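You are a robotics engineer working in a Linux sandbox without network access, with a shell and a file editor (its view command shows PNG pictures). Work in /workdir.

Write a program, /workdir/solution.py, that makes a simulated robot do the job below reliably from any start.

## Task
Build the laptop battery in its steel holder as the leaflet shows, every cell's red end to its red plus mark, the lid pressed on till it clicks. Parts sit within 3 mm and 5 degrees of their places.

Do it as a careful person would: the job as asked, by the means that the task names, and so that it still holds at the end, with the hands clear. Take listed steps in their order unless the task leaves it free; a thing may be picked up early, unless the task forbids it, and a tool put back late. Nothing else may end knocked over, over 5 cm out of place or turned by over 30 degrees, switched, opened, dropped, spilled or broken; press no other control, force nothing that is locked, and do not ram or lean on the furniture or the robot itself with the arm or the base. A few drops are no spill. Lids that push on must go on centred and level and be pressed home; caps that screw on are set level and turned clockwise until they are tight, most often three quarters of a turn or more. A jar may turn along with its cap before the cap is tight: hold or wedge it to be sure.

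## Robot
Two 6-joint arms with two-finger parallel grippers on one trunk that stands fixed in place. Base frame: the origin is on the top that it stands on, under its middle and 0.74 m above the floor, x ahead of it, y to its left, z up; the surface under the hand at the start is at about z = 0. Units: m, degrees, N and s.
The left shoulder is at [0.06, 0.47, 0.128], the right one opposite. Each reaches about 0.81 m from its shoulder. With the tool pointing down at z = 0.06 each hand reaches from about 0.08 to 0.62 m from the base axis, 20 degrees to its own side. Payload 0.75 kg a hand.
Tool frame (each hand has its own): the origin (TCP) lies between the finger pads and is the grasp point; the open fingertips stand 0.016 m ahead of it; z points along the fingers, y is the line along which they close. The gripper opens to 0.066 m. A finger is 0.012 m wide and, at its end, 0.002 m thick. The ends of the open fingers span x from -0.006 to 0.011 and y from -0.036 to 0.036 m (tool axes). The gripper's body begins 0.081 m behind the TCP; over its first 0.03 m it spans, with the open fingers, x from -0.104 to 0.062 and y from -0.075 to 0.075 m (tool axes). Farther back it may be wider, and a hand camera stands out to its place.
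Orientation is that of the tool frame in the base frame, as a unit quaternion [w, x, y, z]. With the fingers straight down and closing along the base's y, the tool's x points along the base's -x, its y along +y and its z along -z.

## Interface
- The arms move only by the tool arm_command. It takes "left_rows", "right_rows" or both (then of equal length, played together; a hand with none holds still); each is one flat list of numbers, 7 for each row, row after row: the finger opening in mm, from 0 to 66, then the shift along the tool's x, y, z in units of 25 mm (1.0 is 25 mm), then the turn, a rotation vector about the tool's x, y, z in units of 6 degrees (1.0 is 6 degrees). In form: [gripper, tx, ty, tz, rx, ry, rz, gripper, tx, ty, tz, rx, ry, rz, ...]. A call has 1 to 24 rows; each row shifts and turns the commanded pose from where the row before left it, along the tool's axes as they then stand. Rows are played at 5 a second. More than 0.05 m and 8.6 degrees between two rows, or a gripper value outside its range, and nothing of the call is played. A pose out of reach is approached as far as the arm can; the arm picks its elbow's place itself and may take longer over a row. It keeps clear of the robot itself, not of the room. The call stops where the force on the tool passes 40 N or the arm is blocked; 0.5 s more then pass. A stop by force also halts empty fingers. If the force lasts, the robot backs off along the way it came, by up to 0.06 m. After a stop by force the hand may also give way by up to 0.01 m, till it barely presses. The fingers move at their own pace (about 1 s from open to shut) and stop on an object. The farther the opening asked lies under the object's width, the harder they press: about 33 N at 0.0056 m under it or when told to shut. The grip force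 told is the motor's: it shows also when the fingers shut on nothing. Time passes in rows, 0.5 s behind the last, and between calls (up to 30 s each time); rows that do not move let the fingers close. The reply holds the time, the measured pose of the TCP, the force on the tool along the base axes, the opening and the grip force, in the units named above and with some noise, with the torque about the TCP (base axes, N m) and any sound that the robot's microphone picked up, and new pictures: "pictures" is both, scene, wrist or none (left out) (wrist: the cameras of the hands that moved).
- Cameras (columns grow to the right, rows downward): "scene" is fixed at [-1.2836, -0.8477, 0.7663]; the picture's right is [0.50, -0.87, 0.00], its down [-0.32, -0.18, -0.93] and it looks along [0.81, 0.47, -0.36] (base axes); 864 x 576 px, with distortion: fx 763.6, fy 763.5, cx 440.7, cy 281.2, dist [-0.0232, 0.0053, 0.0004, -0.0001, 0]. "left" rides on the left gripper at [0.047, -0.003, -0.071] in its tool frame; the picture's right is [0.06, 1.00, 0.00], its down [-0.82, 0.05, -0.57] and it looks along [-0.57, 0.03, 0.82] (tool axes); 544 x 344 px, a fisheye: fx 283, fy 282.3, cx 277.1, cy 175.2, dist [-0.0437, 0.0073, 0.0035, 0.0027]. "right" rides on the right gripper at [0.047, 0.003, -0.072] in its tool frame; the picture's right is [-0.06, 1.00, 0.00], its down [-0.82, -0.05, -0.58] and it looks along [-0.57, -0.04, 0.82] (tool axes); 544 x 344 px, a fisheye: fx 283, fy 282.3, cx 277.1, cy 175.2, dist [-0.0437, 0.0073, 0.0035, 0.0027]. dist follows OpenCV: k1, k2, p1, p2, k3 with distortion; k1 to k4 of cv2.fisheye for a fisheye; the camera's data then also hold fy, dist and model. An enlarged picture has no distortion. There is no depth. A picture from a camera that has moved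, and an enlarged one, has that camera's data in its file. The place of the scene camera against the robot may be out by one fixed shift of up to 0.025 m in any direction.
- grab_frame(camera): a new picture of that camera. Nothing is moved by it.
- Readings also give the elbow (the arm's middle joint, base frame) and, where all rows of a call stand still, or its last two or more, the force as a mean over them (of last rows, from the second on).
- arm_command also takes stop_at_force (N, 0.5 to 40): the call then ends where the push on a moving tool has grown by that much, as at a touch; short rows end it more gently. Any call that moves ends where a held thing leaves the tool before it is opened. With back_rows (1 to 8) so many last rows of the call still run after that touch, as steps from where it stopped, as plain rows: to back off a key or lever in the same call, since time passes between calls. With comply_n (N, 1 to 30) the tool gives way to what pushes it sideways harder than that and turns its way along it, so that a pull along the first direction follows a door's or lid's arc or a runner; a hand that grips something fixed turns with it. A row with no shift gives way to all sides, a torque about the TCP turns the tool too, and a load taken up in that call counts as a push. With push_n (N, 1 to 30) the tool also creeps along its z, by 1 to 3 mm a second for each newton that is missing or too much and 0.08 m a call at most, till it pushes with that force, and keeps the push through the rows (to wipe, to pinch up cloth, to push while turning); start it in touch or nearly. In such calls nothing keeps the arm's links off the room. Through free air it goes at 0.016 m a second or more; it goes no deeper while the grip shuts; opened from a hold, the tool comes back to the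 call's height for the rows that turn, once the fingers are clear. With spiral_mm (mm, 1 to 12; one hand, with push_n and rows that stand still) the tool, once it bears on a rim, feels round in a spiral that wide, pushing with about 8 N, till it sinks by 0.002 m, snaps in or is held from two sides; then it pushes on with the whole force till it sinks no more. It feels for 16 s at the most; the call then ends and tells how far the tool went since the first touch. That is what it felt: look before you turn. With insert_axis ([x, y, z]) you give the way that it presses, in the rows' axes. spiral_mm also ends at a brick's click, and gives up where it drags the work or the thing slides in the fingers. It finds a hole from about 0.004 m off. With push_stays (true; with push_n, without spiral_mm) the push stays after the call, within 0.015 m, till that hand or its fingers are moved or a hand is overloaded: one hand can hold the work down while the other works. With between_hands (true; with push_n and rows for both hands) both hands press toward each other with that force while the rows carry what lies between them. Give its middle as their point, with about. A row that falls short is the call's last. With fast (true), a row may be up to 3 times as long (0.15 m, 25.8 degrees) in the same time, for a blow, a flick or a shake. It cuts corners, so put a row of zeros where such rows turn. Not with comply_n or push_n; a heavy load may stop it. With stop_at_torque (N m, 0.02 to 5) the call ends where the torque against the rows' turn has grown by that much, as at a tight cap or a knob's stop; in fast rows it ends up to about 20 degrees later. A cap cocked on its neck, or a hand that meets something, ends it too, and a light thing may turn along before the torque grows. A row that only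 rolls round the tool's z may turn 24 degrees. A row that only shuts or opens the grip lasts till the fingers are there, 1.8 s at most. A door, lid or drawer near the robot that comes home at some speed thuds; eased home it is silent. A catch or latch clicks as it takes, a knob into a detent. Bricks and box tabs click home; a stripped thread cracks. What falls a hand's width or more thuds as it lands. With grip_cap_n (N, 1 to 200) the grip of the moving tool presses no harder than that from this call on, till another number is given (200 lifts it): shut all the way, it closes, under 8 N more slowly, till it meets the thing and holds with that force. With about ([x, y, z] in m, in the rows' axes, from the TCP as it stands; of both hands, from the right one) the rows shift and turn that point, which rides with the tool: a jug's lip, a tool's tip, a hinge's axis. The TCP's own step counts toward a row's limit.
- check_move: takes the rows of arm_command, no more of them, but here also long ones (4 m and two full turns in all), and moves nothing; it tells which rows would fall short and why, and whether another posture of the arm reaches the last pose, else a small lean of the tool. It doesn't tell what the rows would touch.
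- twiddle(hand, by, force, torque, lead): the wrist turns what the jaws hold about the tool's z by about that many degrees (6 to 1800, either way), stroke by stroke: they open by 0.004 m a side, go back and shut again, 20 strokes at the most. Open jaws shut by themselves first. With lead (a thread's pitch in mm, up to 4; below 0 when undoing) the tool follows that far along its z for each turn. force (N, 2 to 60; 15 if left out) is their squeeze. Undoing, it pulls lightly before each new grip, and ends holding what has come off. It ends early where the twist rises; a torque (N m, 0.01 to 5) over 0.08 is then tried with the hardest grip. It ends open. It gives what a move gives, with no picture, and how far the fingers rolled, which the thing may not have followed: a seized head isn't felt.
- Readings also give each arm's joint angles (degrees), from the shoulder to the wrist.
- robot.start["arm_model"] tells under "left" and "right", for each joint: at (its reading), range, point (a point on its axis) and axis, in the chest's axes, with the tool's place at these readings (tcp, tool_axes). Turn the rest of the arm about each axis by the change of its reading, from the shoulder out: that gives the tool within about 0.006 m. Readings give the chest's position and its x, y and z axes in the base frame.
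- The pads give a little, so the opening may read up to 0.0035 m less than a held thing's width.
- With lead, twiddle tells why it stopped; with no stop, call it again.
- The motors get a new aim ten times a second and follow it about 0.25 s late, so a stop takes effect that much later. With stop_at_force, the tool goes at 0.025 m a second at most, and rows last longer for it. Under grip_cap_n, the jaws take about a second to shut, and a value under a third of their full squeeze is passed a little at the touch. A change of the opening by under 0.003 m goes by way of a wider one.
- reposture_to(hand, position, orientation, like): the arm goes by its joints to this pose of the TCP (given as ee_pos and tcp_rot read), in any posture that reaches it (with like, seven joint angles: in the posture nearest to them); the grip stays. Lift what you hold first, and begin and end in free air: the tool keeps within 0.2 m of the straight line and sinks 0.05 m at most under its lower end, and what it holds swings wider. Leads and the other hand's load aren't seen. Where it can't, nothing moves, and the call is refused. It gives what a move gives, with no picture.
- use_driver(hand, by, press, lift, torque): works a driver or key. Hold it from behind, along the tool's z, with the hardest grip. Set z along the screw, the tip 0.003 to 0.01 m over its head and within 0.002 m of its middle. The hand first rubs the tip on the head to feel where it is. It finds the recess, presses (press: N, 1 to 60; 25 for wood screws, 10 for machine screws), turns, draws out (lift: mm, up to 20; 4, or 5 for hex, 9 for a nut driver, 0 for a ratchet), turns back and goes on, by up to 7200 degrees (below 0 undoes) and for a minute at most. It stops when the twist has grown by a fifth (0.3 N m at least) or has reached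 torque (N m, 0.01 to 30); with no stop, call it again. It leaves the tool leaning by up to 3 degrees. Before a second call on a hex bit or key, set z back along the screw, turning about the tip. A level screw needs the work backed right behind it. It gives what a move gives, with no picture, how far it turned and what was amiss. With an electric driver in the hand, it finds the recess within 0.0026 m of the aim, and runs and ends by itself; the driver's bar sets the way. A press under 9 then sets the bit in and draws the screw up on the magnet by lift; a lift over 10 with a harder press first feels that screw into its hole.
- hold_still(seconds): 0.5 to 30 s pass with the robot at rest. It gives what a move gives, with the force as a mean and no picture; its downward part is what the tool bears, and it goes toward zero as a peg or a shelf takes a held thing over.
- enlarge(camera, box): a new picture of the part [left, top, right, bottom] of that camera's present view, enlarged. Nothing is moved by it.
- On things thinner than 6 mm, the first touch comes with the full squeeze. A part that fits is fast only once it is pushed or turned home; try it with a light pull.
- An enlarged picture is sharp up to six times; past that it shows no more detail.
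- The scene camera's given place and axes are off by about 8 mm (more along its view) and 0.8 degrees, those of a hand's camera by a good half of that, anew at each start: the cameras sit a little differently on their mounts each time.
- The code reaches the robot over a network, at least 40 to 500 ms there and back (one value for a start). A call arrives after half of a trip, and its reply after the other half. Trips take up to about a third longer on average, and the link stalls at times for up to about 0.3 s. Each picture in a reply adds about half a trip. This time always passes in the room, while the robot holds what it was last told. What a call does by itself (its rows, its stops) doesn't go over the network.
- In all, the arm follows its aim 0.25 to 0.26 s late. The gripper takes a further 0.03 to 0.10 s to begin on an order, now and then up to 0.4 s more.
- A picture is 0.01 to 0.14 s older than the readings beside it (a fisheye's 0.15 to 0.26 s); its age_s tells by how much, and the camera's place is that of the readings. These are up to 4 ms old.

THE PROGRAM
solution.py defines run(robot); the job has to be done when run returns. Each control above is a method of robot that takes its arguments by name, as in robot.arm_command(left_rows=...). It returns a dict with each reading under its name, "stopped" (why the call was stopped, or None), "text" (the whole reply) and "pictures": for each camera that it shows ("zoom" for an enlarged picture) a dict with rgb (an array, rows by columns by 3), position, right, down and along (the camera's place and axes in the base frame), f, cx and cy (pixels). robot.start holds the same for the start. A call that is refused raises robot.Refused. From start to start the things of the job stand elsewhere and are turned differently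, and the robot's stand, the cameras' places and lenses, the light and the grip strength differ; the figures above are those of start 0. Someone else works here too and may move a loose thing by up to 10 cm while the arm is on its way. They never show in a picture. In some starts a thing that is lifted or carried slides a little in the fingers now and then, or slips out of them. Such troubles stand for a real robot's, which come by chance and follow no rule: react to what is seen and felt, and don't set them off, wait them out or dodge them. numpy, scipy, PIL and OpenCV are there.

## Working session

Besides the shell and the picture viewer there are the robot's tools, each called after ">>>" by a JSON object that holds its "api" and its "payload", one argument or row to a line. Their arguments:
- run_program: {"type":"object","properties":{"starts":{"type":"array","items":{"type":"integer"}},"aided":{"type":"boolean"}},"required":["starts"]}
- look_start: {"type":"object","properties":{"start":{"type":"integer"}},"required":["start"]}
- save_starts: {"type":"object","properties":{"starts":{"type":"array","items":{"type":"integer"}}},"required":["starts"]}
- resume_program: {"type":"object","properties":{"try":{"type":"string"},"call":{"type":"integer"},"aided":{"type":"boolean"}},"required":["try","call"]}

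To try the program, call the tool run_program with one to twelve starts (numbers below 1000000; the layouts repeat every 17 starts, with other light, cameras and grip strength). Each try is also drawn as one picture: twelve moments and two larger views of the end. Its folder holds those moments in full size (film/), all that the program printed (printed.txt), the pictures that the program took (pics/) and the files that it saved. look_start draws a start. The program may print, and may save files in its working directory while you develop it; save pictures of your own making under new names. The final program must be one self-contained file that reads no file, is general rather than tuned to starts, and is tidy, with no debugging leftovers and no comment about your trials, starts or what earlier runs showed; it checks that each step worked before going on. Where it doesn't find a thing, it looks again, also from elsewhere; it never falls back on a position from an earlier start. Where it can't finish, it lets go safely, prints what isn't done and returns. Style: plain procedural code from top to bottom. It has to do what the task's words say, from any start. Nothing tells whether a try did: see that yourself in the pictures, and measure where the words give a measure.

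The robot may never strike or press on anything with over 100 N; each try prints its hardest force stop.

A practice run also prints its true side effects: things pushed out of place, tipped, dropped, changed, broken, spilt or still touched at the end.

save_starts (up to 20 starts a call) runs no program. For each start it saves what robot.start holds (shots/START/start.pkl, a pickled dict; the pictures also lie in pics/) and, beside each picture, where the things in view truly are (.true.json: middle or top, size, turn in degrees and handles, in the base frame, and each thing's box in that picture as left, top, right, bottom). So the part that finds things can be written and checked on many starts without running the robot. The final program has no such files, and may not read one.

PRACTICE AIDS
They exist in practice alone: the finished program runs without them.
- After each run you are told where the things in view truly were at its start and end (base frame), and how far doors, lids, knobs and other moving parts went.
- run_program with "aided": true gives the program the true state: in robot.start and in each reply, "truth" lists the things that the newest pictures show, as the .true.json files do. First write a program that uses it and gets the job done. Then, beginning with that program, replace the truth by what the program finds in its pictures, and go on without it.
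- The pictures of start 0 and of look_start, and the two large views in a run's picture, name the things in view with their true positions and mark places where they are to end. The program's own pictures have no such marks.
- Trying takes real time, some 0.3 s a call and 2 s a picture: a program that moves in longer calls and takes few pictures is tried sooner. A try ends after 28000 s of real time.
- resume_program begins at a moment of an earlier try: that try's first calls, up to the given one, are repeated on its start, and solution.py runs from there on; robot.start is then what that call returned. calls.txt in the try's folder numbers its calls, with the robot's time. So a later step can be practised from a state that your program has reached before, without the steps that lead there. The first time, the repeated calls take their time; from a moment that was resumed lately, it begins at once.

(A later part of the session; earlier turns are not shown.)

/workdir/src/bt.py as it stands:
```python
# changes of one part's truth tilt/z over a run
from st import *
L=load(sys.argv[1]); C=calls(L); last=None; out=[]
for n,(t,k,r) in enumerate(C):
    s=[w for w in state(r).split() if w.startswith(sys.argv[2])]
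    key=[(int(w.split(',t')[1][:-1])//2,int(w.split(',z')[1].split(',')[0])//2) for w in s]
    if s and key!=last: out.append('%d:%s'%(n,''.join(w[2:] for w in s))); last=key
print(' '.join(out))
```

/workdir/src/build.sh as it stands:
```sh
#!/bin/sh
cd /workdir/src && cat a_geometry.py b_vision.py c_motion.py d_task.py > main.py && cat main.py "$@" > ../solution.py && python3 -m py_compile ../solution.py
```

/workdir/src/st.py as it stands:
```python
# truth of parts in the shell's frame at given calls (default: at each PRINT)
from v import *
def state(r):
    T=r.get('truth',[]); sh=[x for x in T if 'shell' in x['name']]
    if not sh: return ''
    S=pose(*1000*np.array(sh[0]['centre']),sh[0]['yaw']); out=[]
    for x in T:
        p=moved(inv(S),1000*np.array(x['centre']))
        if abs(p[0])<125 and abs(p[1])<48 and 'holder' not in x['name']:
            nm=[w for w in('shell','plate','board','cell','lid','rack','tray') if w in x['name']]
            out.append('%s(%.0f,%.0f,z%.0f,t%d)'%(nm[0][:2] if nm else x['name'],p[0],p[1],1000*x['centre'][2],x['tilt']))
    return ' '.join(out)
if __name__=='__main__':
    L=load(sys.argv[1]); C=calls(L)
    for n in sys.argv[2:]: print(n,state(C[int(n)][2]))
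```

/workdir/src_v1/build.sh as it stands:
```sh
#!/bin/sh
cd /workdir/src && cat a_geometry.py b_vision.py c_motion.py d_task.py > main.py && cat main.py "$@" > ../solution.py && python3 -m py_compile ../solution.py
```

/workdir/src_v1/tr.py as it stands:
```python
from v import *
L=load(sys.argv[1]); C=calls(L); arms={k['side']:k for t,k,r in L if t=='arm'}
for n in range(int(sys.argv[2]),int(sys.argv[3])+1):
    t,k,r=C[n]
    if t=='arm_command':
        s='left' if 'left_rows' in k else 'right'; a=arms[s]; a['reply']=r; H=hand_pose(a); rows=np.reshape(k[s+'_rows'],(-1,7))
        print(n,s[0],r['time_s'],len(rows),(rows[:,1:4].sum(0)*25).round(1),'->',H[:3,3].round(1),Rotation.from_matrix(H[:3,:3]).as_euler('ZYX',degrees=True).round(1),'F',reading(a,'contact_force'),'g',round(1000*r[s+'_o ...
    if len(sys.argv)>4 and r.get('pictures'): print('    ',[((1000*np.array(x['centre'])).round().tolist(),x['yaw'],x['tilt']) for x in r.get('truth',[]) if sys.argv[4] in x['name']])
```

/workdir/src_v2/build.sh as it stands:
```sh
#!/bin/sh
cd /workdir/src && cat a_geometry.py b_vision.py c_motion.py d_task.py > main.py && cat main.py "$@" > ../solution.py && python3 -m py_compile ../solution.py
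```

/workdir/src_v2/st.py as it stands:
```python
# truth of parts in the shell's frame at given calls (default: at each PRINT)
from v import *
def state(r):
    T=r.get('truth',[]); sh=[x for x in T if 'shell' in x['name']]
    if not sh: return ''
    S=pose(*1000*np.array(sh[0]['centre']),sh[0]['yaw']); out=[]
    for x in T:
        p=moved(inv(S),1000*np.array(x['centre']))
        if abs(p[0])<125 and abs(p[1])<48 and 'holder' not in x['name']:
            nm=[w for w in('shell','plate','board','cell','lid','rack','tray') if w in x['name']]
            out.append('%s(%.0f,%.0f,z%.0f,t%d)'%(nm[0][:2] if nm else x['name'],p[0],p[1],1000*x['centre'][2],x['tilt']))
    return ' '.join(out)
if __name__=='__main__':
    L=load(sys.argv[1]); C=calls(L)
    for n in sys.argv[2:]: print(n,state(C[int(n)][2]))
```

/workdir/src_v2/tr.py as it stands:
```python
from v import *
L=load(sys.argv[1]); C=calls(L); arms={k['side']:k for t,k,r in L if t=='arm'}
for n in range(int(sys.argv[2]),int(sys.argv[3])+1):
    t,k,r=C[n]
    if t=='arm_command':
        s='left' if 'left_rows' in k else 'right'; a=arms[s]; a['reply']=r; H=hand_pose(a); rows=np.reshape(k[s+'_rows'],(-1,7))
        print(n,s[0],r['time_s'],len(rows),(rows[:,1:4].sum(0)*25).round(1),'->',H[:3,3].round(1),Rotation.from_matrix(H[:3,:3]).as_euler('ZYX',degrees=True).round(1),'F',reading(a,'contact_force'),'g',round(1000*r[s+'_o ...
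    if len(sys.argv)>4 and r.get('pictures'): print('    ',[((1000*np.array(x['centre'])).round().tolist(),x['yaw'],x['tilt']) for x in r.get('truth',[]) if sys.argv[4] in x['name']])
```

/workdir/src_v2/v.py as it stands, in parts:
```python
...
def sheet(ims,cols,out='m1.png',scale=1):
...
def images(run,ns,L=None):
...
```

```bash
cd /workdir/src && python3 st.py 21:13 1 2 3 14 139 141 142 | sed 's/pl([^)]*) //g'; python3 tr.py 21:13 139 143 | cut -c1-120; python3 bt.py 18:13 bo | cut -c1-900; python3 - <<'E'
import os; os.chdir('/workdir/src')
from v import *
ims=images('18:13',[213])+images('21:13',[146,149])
ims=[cv2.resize(i,None,fx=1,fy=1) for i in ims]; sheet(ims,3)
E
```

```text
1 sh(-0,0,z18,t0) bo(1,23,z22,t7) ce(72,-15,z23,t0) ce(1,6,z23,t0) ce(1,-14,z26,t1) ce(-72,6,z23,t0) ce(72,6,z23,t11)
2 sh(-0,0,z18,t0) bo(0,23,z22,t8) ce(72,-15,z23,t1) ce(1,6,z23,t1) ce(1,-14,z26,t2) ce(-72,6,z23,t0) ce(73,5,z23,t13)
3 sh(-0,0,z18,t0) bo(0,23,z22,t8) ce(72,-16,z23,t1) ce(1,6,z23,t0) ce(1,-14,z26,t2) ce(-72,6,z23,t0) ce(72,6,z23,t9)
14 sh(0,-0,z18,t0) bo(0,23,z22,t6) ce(72,-15,z23,t1) ce(1,6,z23,t0) ce(-1,-16,z28,t2) ce(-72,6,z23,t0) ce(73,5,z23,t14)
139 sh(-0,0,z18,t0) bo(-1,22,z22,t7) ce(-72,-15,z23,t22) ce(71,-16,z23,t0) ce(-0,6,z23,t1) ce(-1,-16,z26,t5) ce(-73,7,z23,t0) ce(72,5,z23,t14)
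141 sh(0,-0,z18,t0) bo(1,22,z23,t6) ce(-72,-15,z23,t22) ce(72,-15,z23,t0) ce(-0,6,z23,t5) ce(-0,-14,z26,t5) ce(-72,6,z23,t5) ce(72,6,z23,t11)
142 sh(0,-0,z18,t0) bo(0,23,z22,t7) ce(-72,-15,z23,t22) ce(72,-15,z23,t0) ce(-0,6,z23,t5) ce(0,-15,z26,t8) ce(-72,6,z23,t5) ce(72,6,z23,t11)
139 l 1105.0 2 [-0.3 -1.1  1.5] -> [135.3  15.6  26.1] [-103.4   -0.9    0.5] F [ 1.1 -0.3  1.1] g 65.6
140 l 1106.0 2 [-0. -0. -0.] -> [135.3  15.7  25.9] [-103.4   -0.9    0.5] F [0.1 0.8 1.1] g 65.6
141 l 1108.5 4 [0. 0. 0.] -> [136.4  16.3  25.5] [-103.5   -0.8    0.7] F [-0.3  0.3  1.7] g 47.2
142 l 1110.2 4 [0. 0. 0.] -> [135.4  16.1  25.2] [-103.3   -0.8    0.4] F [-0.6  1.2  1. ] g 66.0
143 l 1112.4 8 [ -5.3   4.9 -33.9] -> [135.8  15.5  44.9] [-103.4    1.    -0.3] F [-0.2  0.  -1.7] g 66.0
231:(2,30,z67,t3) 233:(-1,23,z46,t2) 236:(1,23,z41,t1) 238:(2,22,z38,t1) 239:(3,22,z36,t1) 243:(2,22,z34,t1) 244:(3,22,z32,t1) 245:(3,22,z31,t1) 249:(2,22,z28,t1) 250:(2,22,z27,t1) 254:(1,22,z25,t1) 256:(1,22,z23,t1) 261:(4,21,z47,t3) 262:(5,21,z59,t3) 263:(-2,21,z53,t6) 265:(-2,20,z54,t6) 266:(1,22,z51,t6) 267:(2,22,z49,t6) 268:(2,22,z46,t6) 270:(2,23,z44,t7) 271:(2,23,z43,t7) 274:(4,21,z40,t7) 275:(4,21,z39,t7) 276:(2,22,z40,t7) 277:(2,22,z39,t7) 279:(2,23,z37,t7) 280:(2,23,z36,t8) 282:(2,22,z34,t8) 283:(2,22,z33,t8) 285:(2,21,z31,t8) 287:(1,21,z29,t7) 289:(1,21,z27,t5) 292:(1,21,z26,t3) 293:(1,21,z25,t3) 295:(1,21,z22,t1) 299:(5,21,z44,t3) 300:(6,22,z60,t3) 301:(-1,19,z54,t7) 304:(1,19,z52,t7) 305:(2,21,z50,t7) 306:(4,20,z47,t7) 309:(3,20,z46,t8) 311:(3,20,z44,t8) 313:(4,20,z42,t8) 314:(4,20,z40,t8) 315:(4,21,z38,t8) 317:(2,22,z36,t9) 319:(3,21,z35,t9) 321:(2,21,z33,t9) 323:(2,21,z31,
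```

View /workdir/pics/m1.png

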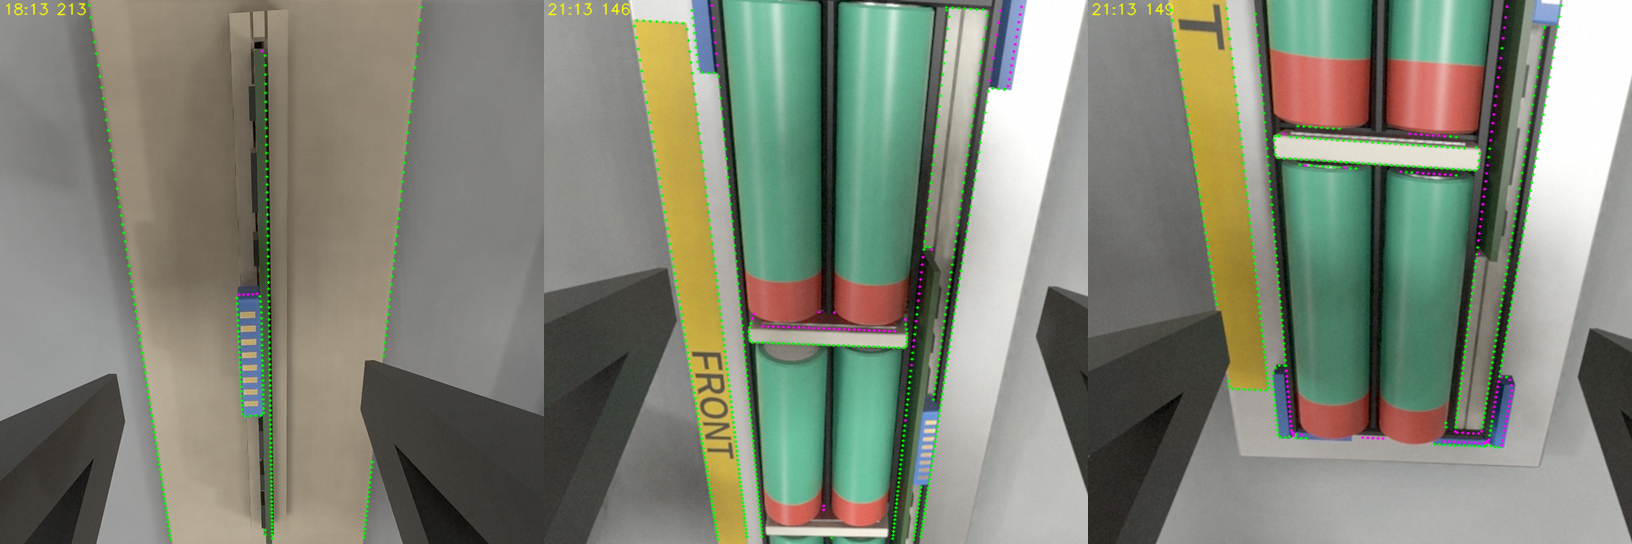

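```bash
cd /workdir && ls && cat build.sh && cat src/a_geometry.py
```

```text
__pycache__
dev
mont.py
pics
runs
shots
solution.py
src
src_v1
src_v2
start0
tools_layout.pycat: build.sh: No such file or directory
```

```bash
cd /workdir && cat src/b_vision.py
```

```text
# ---------------------------------------------------------------- pictures

def project(picture, points):
    if picture.get("model") != "fisheye":
        return picture["f"] * points[:, :2] / np.maximum(points[:, 2:], 1e-3) + (picture["cx"], picture["cy"])
    radius = norm(points[:, :2], axis=1, keepdims=True) + 1e-9
    angle = np.arctan2(radius, points[:, 2:])
    bent = angle * np.polyval([*picture["dist"][::-1], 1], angle ** 2)
    return points[:, :2] * bent / radius * (picture["f"], picture["fy"]) + (picture["cx"] - 0.5, picture["cy"] - 0.5)


def rays(picture, pixels):
    if picture.get("model") != "fisheye":
        return unit(np.c_[(pixels - (picture["cx"], picture["cy"])) / picture["f"], np.ones(len(pixels))])
    flat = (pixels - (picture["cx"] - 0.5, picture["cy"] - 0.5)) / (picture["f"], picture["fy"])
    angle = bent = norm(flat, axis=1, keepdims=True)
    for _ in range(8):
        angle = bent / np.polyval([*picture["dist"][::-1], 1], angle ** 2)
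    return np.c_[unit(flat) * np.sin(angle), np.cos(angle)]


def sample(image, pixels):
    pixels = pixels.astype(np.float32)
    return cv2.remap(image.astype(np.float32), pixels[..., 0], pixels[..., 1], cv2.INTER_LINEAR, borderMode=cv2.BORDER_REPLICATE)


def in_picture(picture, pixels):
    return np.all((pixels > 4) & (pixels < np.array(picture["rgb"].shape[1::-1]) - 5), axis=-1)


def cast(scene, directions):
    """Distance and tint of what each ray meets first; the scene lists (pose before the camera, shape)."""
    depth, tint = np.full(len(directions), np.inf), np.full(len(directions), "", "U8")
    for frame, shape in scene:
        eye, ways = inv(frame)[:3, 3], directions @ frame[:3, :3]
        for body in shape:
            toward = body["middle"] - eye
            near = np.flatnonzero(toward @ toward - (ways @ toward) ** 2 < body["radius"] ** 2)
            if len(near):
                slope = ways[near] @ body["planes"][:, :3].T + 1e-12
                reach = -(body["planes"] @ np.r_[eye, 1]) / slope
                enter, leave = np.where(slope < 0, reach, -np.inf).max(1), np.where(slope > 0, reach, np.inf).min(1)
                hit = (enter < leave) & (enter > 0) & (enter < depth[near])
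                depth[near[hit]], tint[near[hit]] = enter[hit], body["tint"]
    return depth, tint


def outline(picture, frame, model, others):
    """Points of the model's visible colour borders, with their inward direction in the picture and their contrast.

    A point is worth the more, the fewer others share its tint and direction.
    """
    found = [np.zeros((0, 12))]
    tints = []
    for place, shape in model:
        eye = inv(frame @ place)[:, 3]
        for body in shape:
            if body["tint"] in CONTRAST:
                facing = body["sides"] @ eye > 0
                for a, b in body["points"][body["ends"][facing[:, 0] != facing[:, 1]]]:
                    count = int(min(150, picture["f"] * norm(unit(a - eye[:3]) - unit(b - eye[:3])) / 5 + 0.7))
                    a, b, middle = moved(place, [a, b, body["middle"]])
                    points = a + np.outer((np.arange(count) + 0.5) / max(count, 1), b - a)
                    found.append(np.c_[points, np.tile(np.r_[b - a, middle, CONTRAST[body["tint"]]], (count, 1))])
                    tints += [body["tint"]] * count
    found = np.vstack(found)
    seen = moved(frame, found[:, :3])
    keep = in_picture(picture, project(picture, seen)) & (seen[:, 2] > 10)
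    points, along, middle, contrast = np.hsplit(found[keep], 4)
    seen, tints = seen[keep], np.array(tints, "U8")[keep]
    pixels = project(picture, seen)
    inward = unit(project(picture, moved(frame, points + 1e-3 * along)) - pixels) @ [[0, 1], [-1, 0]]
    inward *= np.sign(np.sum((project(picture, moved(frame, points + 1e-3 * (middle - points))) - pixels) * inward, 1))[:, None]
    scene = [(frame @ place, shape) for place, shape in model] + others
    depth, met = cast(scene, rays(picture, np.vstack([pixels, pixels + 1.5 * inward, pixels - 1.5 * inward])))
    _, inside, outside = np.split(met, 3)
    keep = (depth[:len(seen)] > norm(seen, axis=1) - 0.5) & (inside == tints) & (outside != tints) & (outside != "hidden")
    group = np.unique(np.char.add(tints, np.abs(along).argmax(1).astype(str))[keep], return_inverse=True)[1]
    return {"picture": picture, "points": points[keep], "pixels": pixels[keep], "inward": inward[keep], "contrast": contrast[keep],
            "tints": tints[keep], "worth": np.bincount(group)[group] ** -0.5}


def find_edges(border, reach):
    """Adds where the picture shows each point of the border, within reach pixels, and how clearly."""
    steps = np.arange(-reach - 3, reach + 3.01, 0.5)
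    line = border["pixels"][:, None] + steps[:, None] * border["inward"][:, None]
    beside = (border["inward"] @ [[0, 1], [-1, 0]])[:, None]
    colours = sum(sample(border["picture"]["rgb"], line + side * beside) for side in (-1.5, 0, 1.5)) / 3
    rise = 2 * gaussian_filter1d(np.sum(colours * border["contrast"][:, None], 2), 1.6, order=1, mode="nearest")
    before, here, after, steps = rise[:, 5:-7], rise[:, 6:-6], rise[:, 7:-5], steps[6:-6]
    peaks = np.where((here >= before) & (here > after), here, 0)
    best = np.arange(len(here)), np.argmax(peaks * np.exp(-0.5 * (steps / (0.8 * reach)) ** 2), 1)
    fine = 0.25 * (after - before)[best] / np.maximum((2 * here - before - after)[best], 1e-6)
    shift = np.where(peaks[best] > 0, steps[best[1]] + fine, 0)
    border.update(edges=border["pixels"] + shift[:, None] * border["inward"], clear=np.clip((peaks[best] - 1) / 3, 0, 1),
                  reach=np.full(len(shift), reach))


def fit(views, model, placed, doubt, guess, reaches):
    """Finds the numbers x for which the model, at placed(view, x) before the camera, lies on the pictures' edges.

    doubt is how far from zero each number is likely to be.
    """
    x, stiffness = np.array(guess, float), np.diag(np.array(doubt, float) ** -2)
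    for reach in reaches:
        borders = [(view, outline(picture, placed(view, x), model, view["others"])) for view in views for picture in view["pictures"]]
        borders = [(view, border) for view, border in borders if len(border["points"]) > 5]
        if not borders:
            break
        for view, border in borders:
            zoom = border["picture"]["f"] / view["pictures"][0]["f"]
            find_edges(border, max(3, round(reach * zoom ** (1 if reach > 3 else 0.5))))
        clear, scale = (np.concatenate([border[key] for _, border in borders]) for key in ("clear", "reach"))
        for width in (1, 0.7, 0.5, 0.35, 0.25, 0.25):
            misses = misfit(borders, placed, x)
            slopes = np.transpose([(misfit(borders, placed, x + step) - misses) / 1e-3 for step in 1e-3 * np.eye(len(x))])
            weights = clear / (1 + (misses / (width * scale)) ** 2) ** 2 / 4
            x -= np.linalg.solve(slopes.T @ (weights[:, None] * slopes) + stiffness, slopes.T @ (weights * misses) + stiffness @ x)
    return x


def misfit(borders, placed, x):
    return np.concatenate([np.sum((project(b["picture"], moved(placed(view, x), b["points"])) - b["edges"]) * b["inward"], 1)
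                           for view, b in borders])


def contrast_at(border, pixels):
    """How plainly, from -1 to 1, the picture shows each point of the border at those pixels."""
    image = cv2.GaussianBlur(border["picture"]["rgb"].astype(np.float32), (0, 0), 1.2)
    rise = sample(image, pixels + 2 * border["inward"]) - sample(image, pixels - 2 * border["inward"])
    return np.tanh(np.sum(rise * border["contrast"], -1) / 15)


def shown(view, model, frame):
    """How plainly, up to 1, the view shows the borders of all the model's tints at that pose before the camera."""
    borders = [outline(picture, frame, model, view["others"]) for picture in view["pictures"]]
    borders = [dict(border, plain=contrast_at(border, border["pixels"][None])[0]) for border in borders if len(border["points"]) > 5]
    if not borders:
        return 0.0
    plain, worth, tints = (np.concatenate([border[key] for border in borders]) for key in ("plain", "worth", "tints"))
    names, counts = np.unique(tints, return_counts=True)
    scores = [max(0.03, np.average(plain[tints == name], weights=worth[tints == name])) for name in names]
    return np.exp(np.average(np.log(scores), weights=np.minimum(counts, 10) * ~np.isin(names, FAINT) + 1e-6))


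def scan(view, model, frame, spans, step):
    """The twist, on a grid of that step within the spans, at which the model's outline shows the most contrast."""
    picture = view["pictures"][0]
    border = outline(picture, frame, model, view["others"])
    if len(border["points"]) <= 5:
        return np.zeros(6)
    few = np.unique((np.cumsum(border["worth"]) * 250 / border["worth"].sum()).astype(int), return_index=True)[1]
    worth = np.maximum(border["worth"], border["worth"].sum() / 250)[few]
    border.update({key: border[key][few] for key in ("points", "inward", "contrast")})
    steps = [step] * 3 + [np.degrees(step / norm(border["points"], axis=1).max())] * 3
    axes = [size * np.arange(-int(span / size), int(span / size) + 1) for span, size in zip(spans, steps)]
    shifts, twists, scores = np.array(corners(*axes[:3])), [], []
    for turn in corners(*axes[3:]):
        cloud = moved(from_twist((0, 0, 0) + turn), border["points"]) + shifts[:, None]
        pixels = project(picture, moved(frame, cloud.reshape(-1, 3))).reshape(len(shifts), -1, 2)
        twists.append(np.c_[shifts, np.tile(turn, (len(shifts), 1))])
        scores.append(np.average(contrast_at(border, pixels), 1, worth))
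    return np.vstack(twists)[np.argmax(np.concatenate(scores) - 0.003 * norm(np.vstack(twists), axis=1))]


def tint_masks(rgb):
    """The pixels of each tint, judged against the grey of the table."""
    colours = cv2.GaussianBlur(rgb.astype(np.float32), (0, 0), 0.7) + 8
    red, blue, light = np.log(colours[..., 0] / colours[..., 1]), np.log(colours[..., 2] / colours[..., 1]), colours.mean(2)
    grey = (np.abs(red) < 0.2) & (np.abs(blue) < 0.2) & (light > 0.7 * np.percentile(light, 80))
    if grey.any():
        red, blue, light = red - np.median(red[grey]), blue - np.median(blue[grey]), light / np.median(light[grey])
    return {"red": (red > 0.35) & (blue > -0.3), "green": (red < -0.3) & (blue < 0.05), "blue": (blue > 0.2) & (red < -0.1),
            "yellow": (blue < -0.45) & (red > -0.05) & (red < 0.3), "tan": (blue > -0.45) & (blue < -0.13) & (red > 0.03) & (red < 0.3),
            "black": (light < 0.6) & (np.abs(red) < 0.3) & (np.abs(blue) < 0.3)}


def match(views, shape, height, tints, middle, span, count):
    """The likeliest level poses of a shape, as (score, pose), in a map of the table made from the views."""
    step, rim = 2.5, 2.5 * round(max(norm(body["points"], axis=1).max() for body in shape) / 2.5 + 8)
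    xs, ys = np.meshgrid(*(np.arange(m - span - rim, m + span + rim, step) for m in middle))
    maps, cover = np.zeros((len(tints),) + xs.shape, np.float32), np.full(xs.shape, 1e-6, np.float32)
    for view in views:
        picture = view["pictures"][0]
        points = moved(inv(view["camera"]), np.c_[xs.ravel(), ys.ravel(), np.full(xs.size, height)])
        pixels = project(picture, points)
        free = in_picture(picture, pixels) & (cast(view["others"], unit(points))[1] == "")
        weight = (free * ((view["camera"][2, 3] - height) / norm(points, axis=1)) ** 6).reshape(xs.shape)
        masks = tint_masks(picture["rgb"])
        maps += [weight * sample(masks[tint], pixels.reshape(xs.shape + (2,))) for tint in tints]
        cover += weight
    us, vs = np.meshgrid(*[np.arange(-rim, rim + 0.1, step)] * 2)
    plan = cast([(pose(z=-1e5), shape)], unit(np.c_[us.ravel(), vs.ravel(), np.full(us.size, -1e5)]))[1].reshape(us.shape)
    yaws = np.arange(0, 360, 3)
    scores = np.zeros((len(yaws), len(xs) - len(us) + 1, xs.shape[1] - len(us) + 1), np.float32)
    for tint, seen in zip(tints, maps / cover):
        mask = (plan == tint).astype(np.float32)
        stencil = cv2.GaussianBlur(mask, (0, 0), 1.5) - 0.9 * cv2.GaussianBlur(mask, (0, 0), 5)
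        stencil /= np.sum(stencil * mask)
        for k, yaw in enumerate(yaws):
            turned = cv2.warpAffine(stencil, cv2.getRotationMatrix2D((rim / step, rim / step), -float(yaw), 1), stencil.shape)
            scores[k] += np.log(np.clip(cv2.matchTemplate(seen, turned, cv2.TM_CCORR), 1e-3, None)) / len(tints)
    xs, ys = xs[:scores.shape[1], :scores.shape[2]] + rim, ys[:scores.shape[1], :scores.shape[2]] + rim
    found = []
    for _ in range(count):
        k, i, j = np.unravel_index(scores.argmax(), scores.shape)
        found.append((np.exp(scores[k, i, j]), pose(xs[i, j], ys[i, j], 0, yaws[k])))
        apart = np.abs(moved(inv(found[-1][1]), np.stack([xs, ys, 0 * xs], -1)))
        scores[:, (apart[..., 0] < rim) & (apart[..., 1] < rim / 4)] = -np.inf
    return found
```

```bash
cd /workdir && cat src/c_motion.py
```

```text
# ---------------------------------------------------------------- moving an arm

UPPER_ARM, FOREARM, WRIST = 305.94, 300.0, 199.8
HAND = pose(2.5, 0, 16, pitch=180)  # the hand's frame in the tool's
STRAIGHT = pose(pitch=90)[:3, :3]  # the tool's axes when the wrist is not bent


def joints_at(arm, hand):
    tool = hand @ inv(HAND)
    x, y, z = wrist = tool[:3, 3] - WRIST * tool[:3, 2] - arm["shoulder"]
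    elbow = np.arccos(np.clip((wrist @ wrist - UPPER_ARM ** 2 - FOREARM ** 2) / (2 * UPPER_ARM * FOREARM), -1, 1))
    lift = -np.arctan2(z, np.hypot(x, y)) - np.arctan2(FOREARM * np.sin(elbow), UPPER_ARM + FOREARM * np.cos(elbow))
    forearm = Rotation.from_euler("ZY", [np.arctan2(y, x), lift + elbow])
    bend = forearm.inv() * Rotation.from_matrix(tool[:3, :3] @ STRAIGHT.T)
    return np.degrees([np.arctan2(y, x), lift, elbow, *bend.as_euler("XYX")])


def hand_at(arm, joints):
    frame = pose(*arm["shoulder"], joints[0], joints[1]) @ pose(UPPER_ARM, pitch=joints[2]) @ pose(FOREARM)
    frame[:3, :3] = frame[:3, :3] @ Rotation.from_euler("XYX", joints[3:], degrees=True).as_matrix() @ STRAIGHT
    return frame @ pose(z=WRIST) @ HAND


def reading(arm, name):
    return np.array(arm["reply"][arm["side"] + "_" + name])


def read_pose(arm):
    """The hand's pose as the motors tell it."""
    tool = pose(*1000 * reading(arm, "ee_pos"))
    tool[:3, :3] = Rotation.from_quat(np.roll(reading(arm, "tcp_rot"), -1)).as_matrix()
    return tool @ HAND


def hand_pose(arm):
    """The hand's pose with the joints' errors taken out."""
    return hand_at(arm, joints_at(arm, read_pose(arm)) + arm["errors"])


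def rows_through(arm, goals, stride=25, turn=8):
    rows, tool = [], read_pose(arm) @ inv(HAND)
    for goal in goals:
        goal = hand_at(arm, joints_at(arm, goal) - arm["errors"]) @ inv(HAND)
        way = to_twist(inv(tool) @ goal)
        count = int(max(norm(way[:3]) / stride, norm(way[3:]) / turn)) + 1
        for k in range(count):
            shift = Rotation.from_rotvec(-way[3:] * k / count, degrees=True).apply(way[:3] / count)
            rows.append([arm["opening"], *shift / 25, *way[3:] / count / 6])
        tool = goal
    return rows


def play(arm, rows, **options):
    for first in range(0, len(rows), 24):
        flat = [float(value) for row in rows[first:first + 24] for value in row]
        arm["reply"] = arm["robot"].arm_command(**{arm["side"] + "_rows": flat}, **options)
        if arm["reply"]["stopped"]:
            raise RuntimeError(arm["reply"]["stopped"])


def rest(arm, count):
    return [[arm["opening"], 0, 0, 0, 0, 0, 0]] * count


def go(arm, *goals, stride=25):
    play(arm, rows_through(arm, goals, stride) + rest(arm, 1))
    arm["strain"] = arm["strain"] + to_twist(inv(hand_pose(arm)) @ goals[-1])


def set_opening(arm, opening, **options):
    arm["opening"] = opening
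    play(arm, rest(arm, 4), **options)


def outward(arm, point):
    return unit((point - arm["shoulder"]) * (1, 1, 0))


def rise(arm, height):
    """Lifts the hand slowly by at least that much, leaning the aim against the sag toward the shoulder."""
    start = hand_pose(arm)
    go(arm, pose(*5 * outward(arm, start[:3, 3]) + (0, 0, 14)) @ start, pose(*6 * outward(arm, start[:3, 3]) + (0, 0, height + 14)) @ start, stride=6)
    short = start[2, 3] + height - hand_pose(arm)[2, 3]
    if short > 3:
        go(arm, pose(z=short + 3) @ hand_pose(arm), stride=6)


def hub(arm):
    """A place on the arm's own side where the hand can turn freely, clear of the mast and the shoulder."""
    return pose(160, 220 * arm["sign"], 70, -90 * arm["sign"])


def route(arm, goal):
    """A way to the goal that stays above the things on the table and makes its large turns at the hub."""
    now, middle = hand_pose(arm), hub(arm)
    first, last = (pose(z=max(0, middle[2, 3] - end[2, 3])) @ end for end in (now, goal))
    turn = norm(to_twist(inv(now) @ goal)[3:])
    if norm(goal[:2, 3] - now[:2, 3]) < 170 and turn < 40:
        return [first, last, goal]
    return [first, put_at(now, middle[:3, 3])] + [middle] * int(turn > 120) + [put_at(goal, middle[:3, 3]), last, goal]


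def travel(arm, goal):
    go(arm, *route(arm, goal))


def in_reach(arm, goals):
    flat = [float(value) for row in rows_through(arm, goals, 1000, 90) for value in row]
    return "short" not in arm["robot"].check_move(**{arm["side"] + "_rows": flat})["text"]


def park(arm):
    spot = pose(220, 330 * arm["sign"], 180, -90 * arm["sign"])
    if norm(spot[:3, 3] - hand_pose(arm)[:3, 3]) > 60:
        travel(arm, spot)


def inch(arm, goal, way, step, gain=0.55):
    """One short step along the way, which also makes up for part of the error across it.

    Errors that are smaller than the jerk of a sticking joint are left alone.
    """
    now = hand_pose(arm)
    error, up = goal[:3, 3] - now[:3, 3], now[:3, 2]
    error -= error @ way * way
    across = np.cross((0, 0, 1), outward(arm, now[:3, 3]))
    swing, twist = error @ across, to_twist(goal @ inv(now))[3:] @ up
    error -= swing * across
    swing, twist = swing * (abs(swing) > 0.4), twist * (abs(twist) > 0.15)
    turn = gain * (np.degrees(np.cross(swing * across, up) / (WRIST + 16)) + twist * up)
    go(arm, put_at(from_twist(np.r_[0, 0, 0, turn]) @ now, now[:3, 3] + gain * (error + swing * across) + step * way))


def glide(arm, goal, up=(0, 0, 1), mouth=0.0, force=6.5, beyond=0.0):
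    """Lowers the hand to the goal, or up to `beyond` past it, till it bears on something; gives its height above the goal.

    Just over the height `mouth` it slows down till it is lined up.
    """
    up, forces = np.array(up, float), []
    for _ in range(70):
        error = goal[:3, 3] - hand_pose(arm)[:3, 3]
        height = -error @ up
        forces.append(reading(arm, "contact_force"))
        push = forces[-1] - np.median(forces[:7], 0)
        touching = push @ up > 2 or norm(push) > 4
        if not touching:
            arm["strain"] = np.zeros(6)
        if height < 0.5 - beyond or push @ up > force:
            break
        astray = 0 < mouth < height < mouth + 4 and norm(error + height * up) > 0.8
        inch(arm, goal, -up, 0.5 if astray else np.clip(0.09 * height, 1.5, 5), 0 if touching or height < mouth - 4 else 0.55)
    return height


def slide(arm, way, length):
    """Moves the hand sideways by that length, or till what it holds meets a wall."""
    start, free = hand_pose(arm), reading(arm, "contact_force")
    for _ in range(16):
        if (hand_pose(arm) - start)[:3, 3] @ way > length or (free - reading(arm, "contact_force")) @ way > 6:
            break
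        inch(arm, start, way, 1, 0)


def ease(arm, lift=0.0):
    """Takes back what the aim has gone past the hand since it touched, so that the arm stops pushing."""
    go(arm, pose(z=lift) @ hand_pose(arm) @ from_twist(-arm["strain"]))
    arm["strain"] = np.zeros(6)
```

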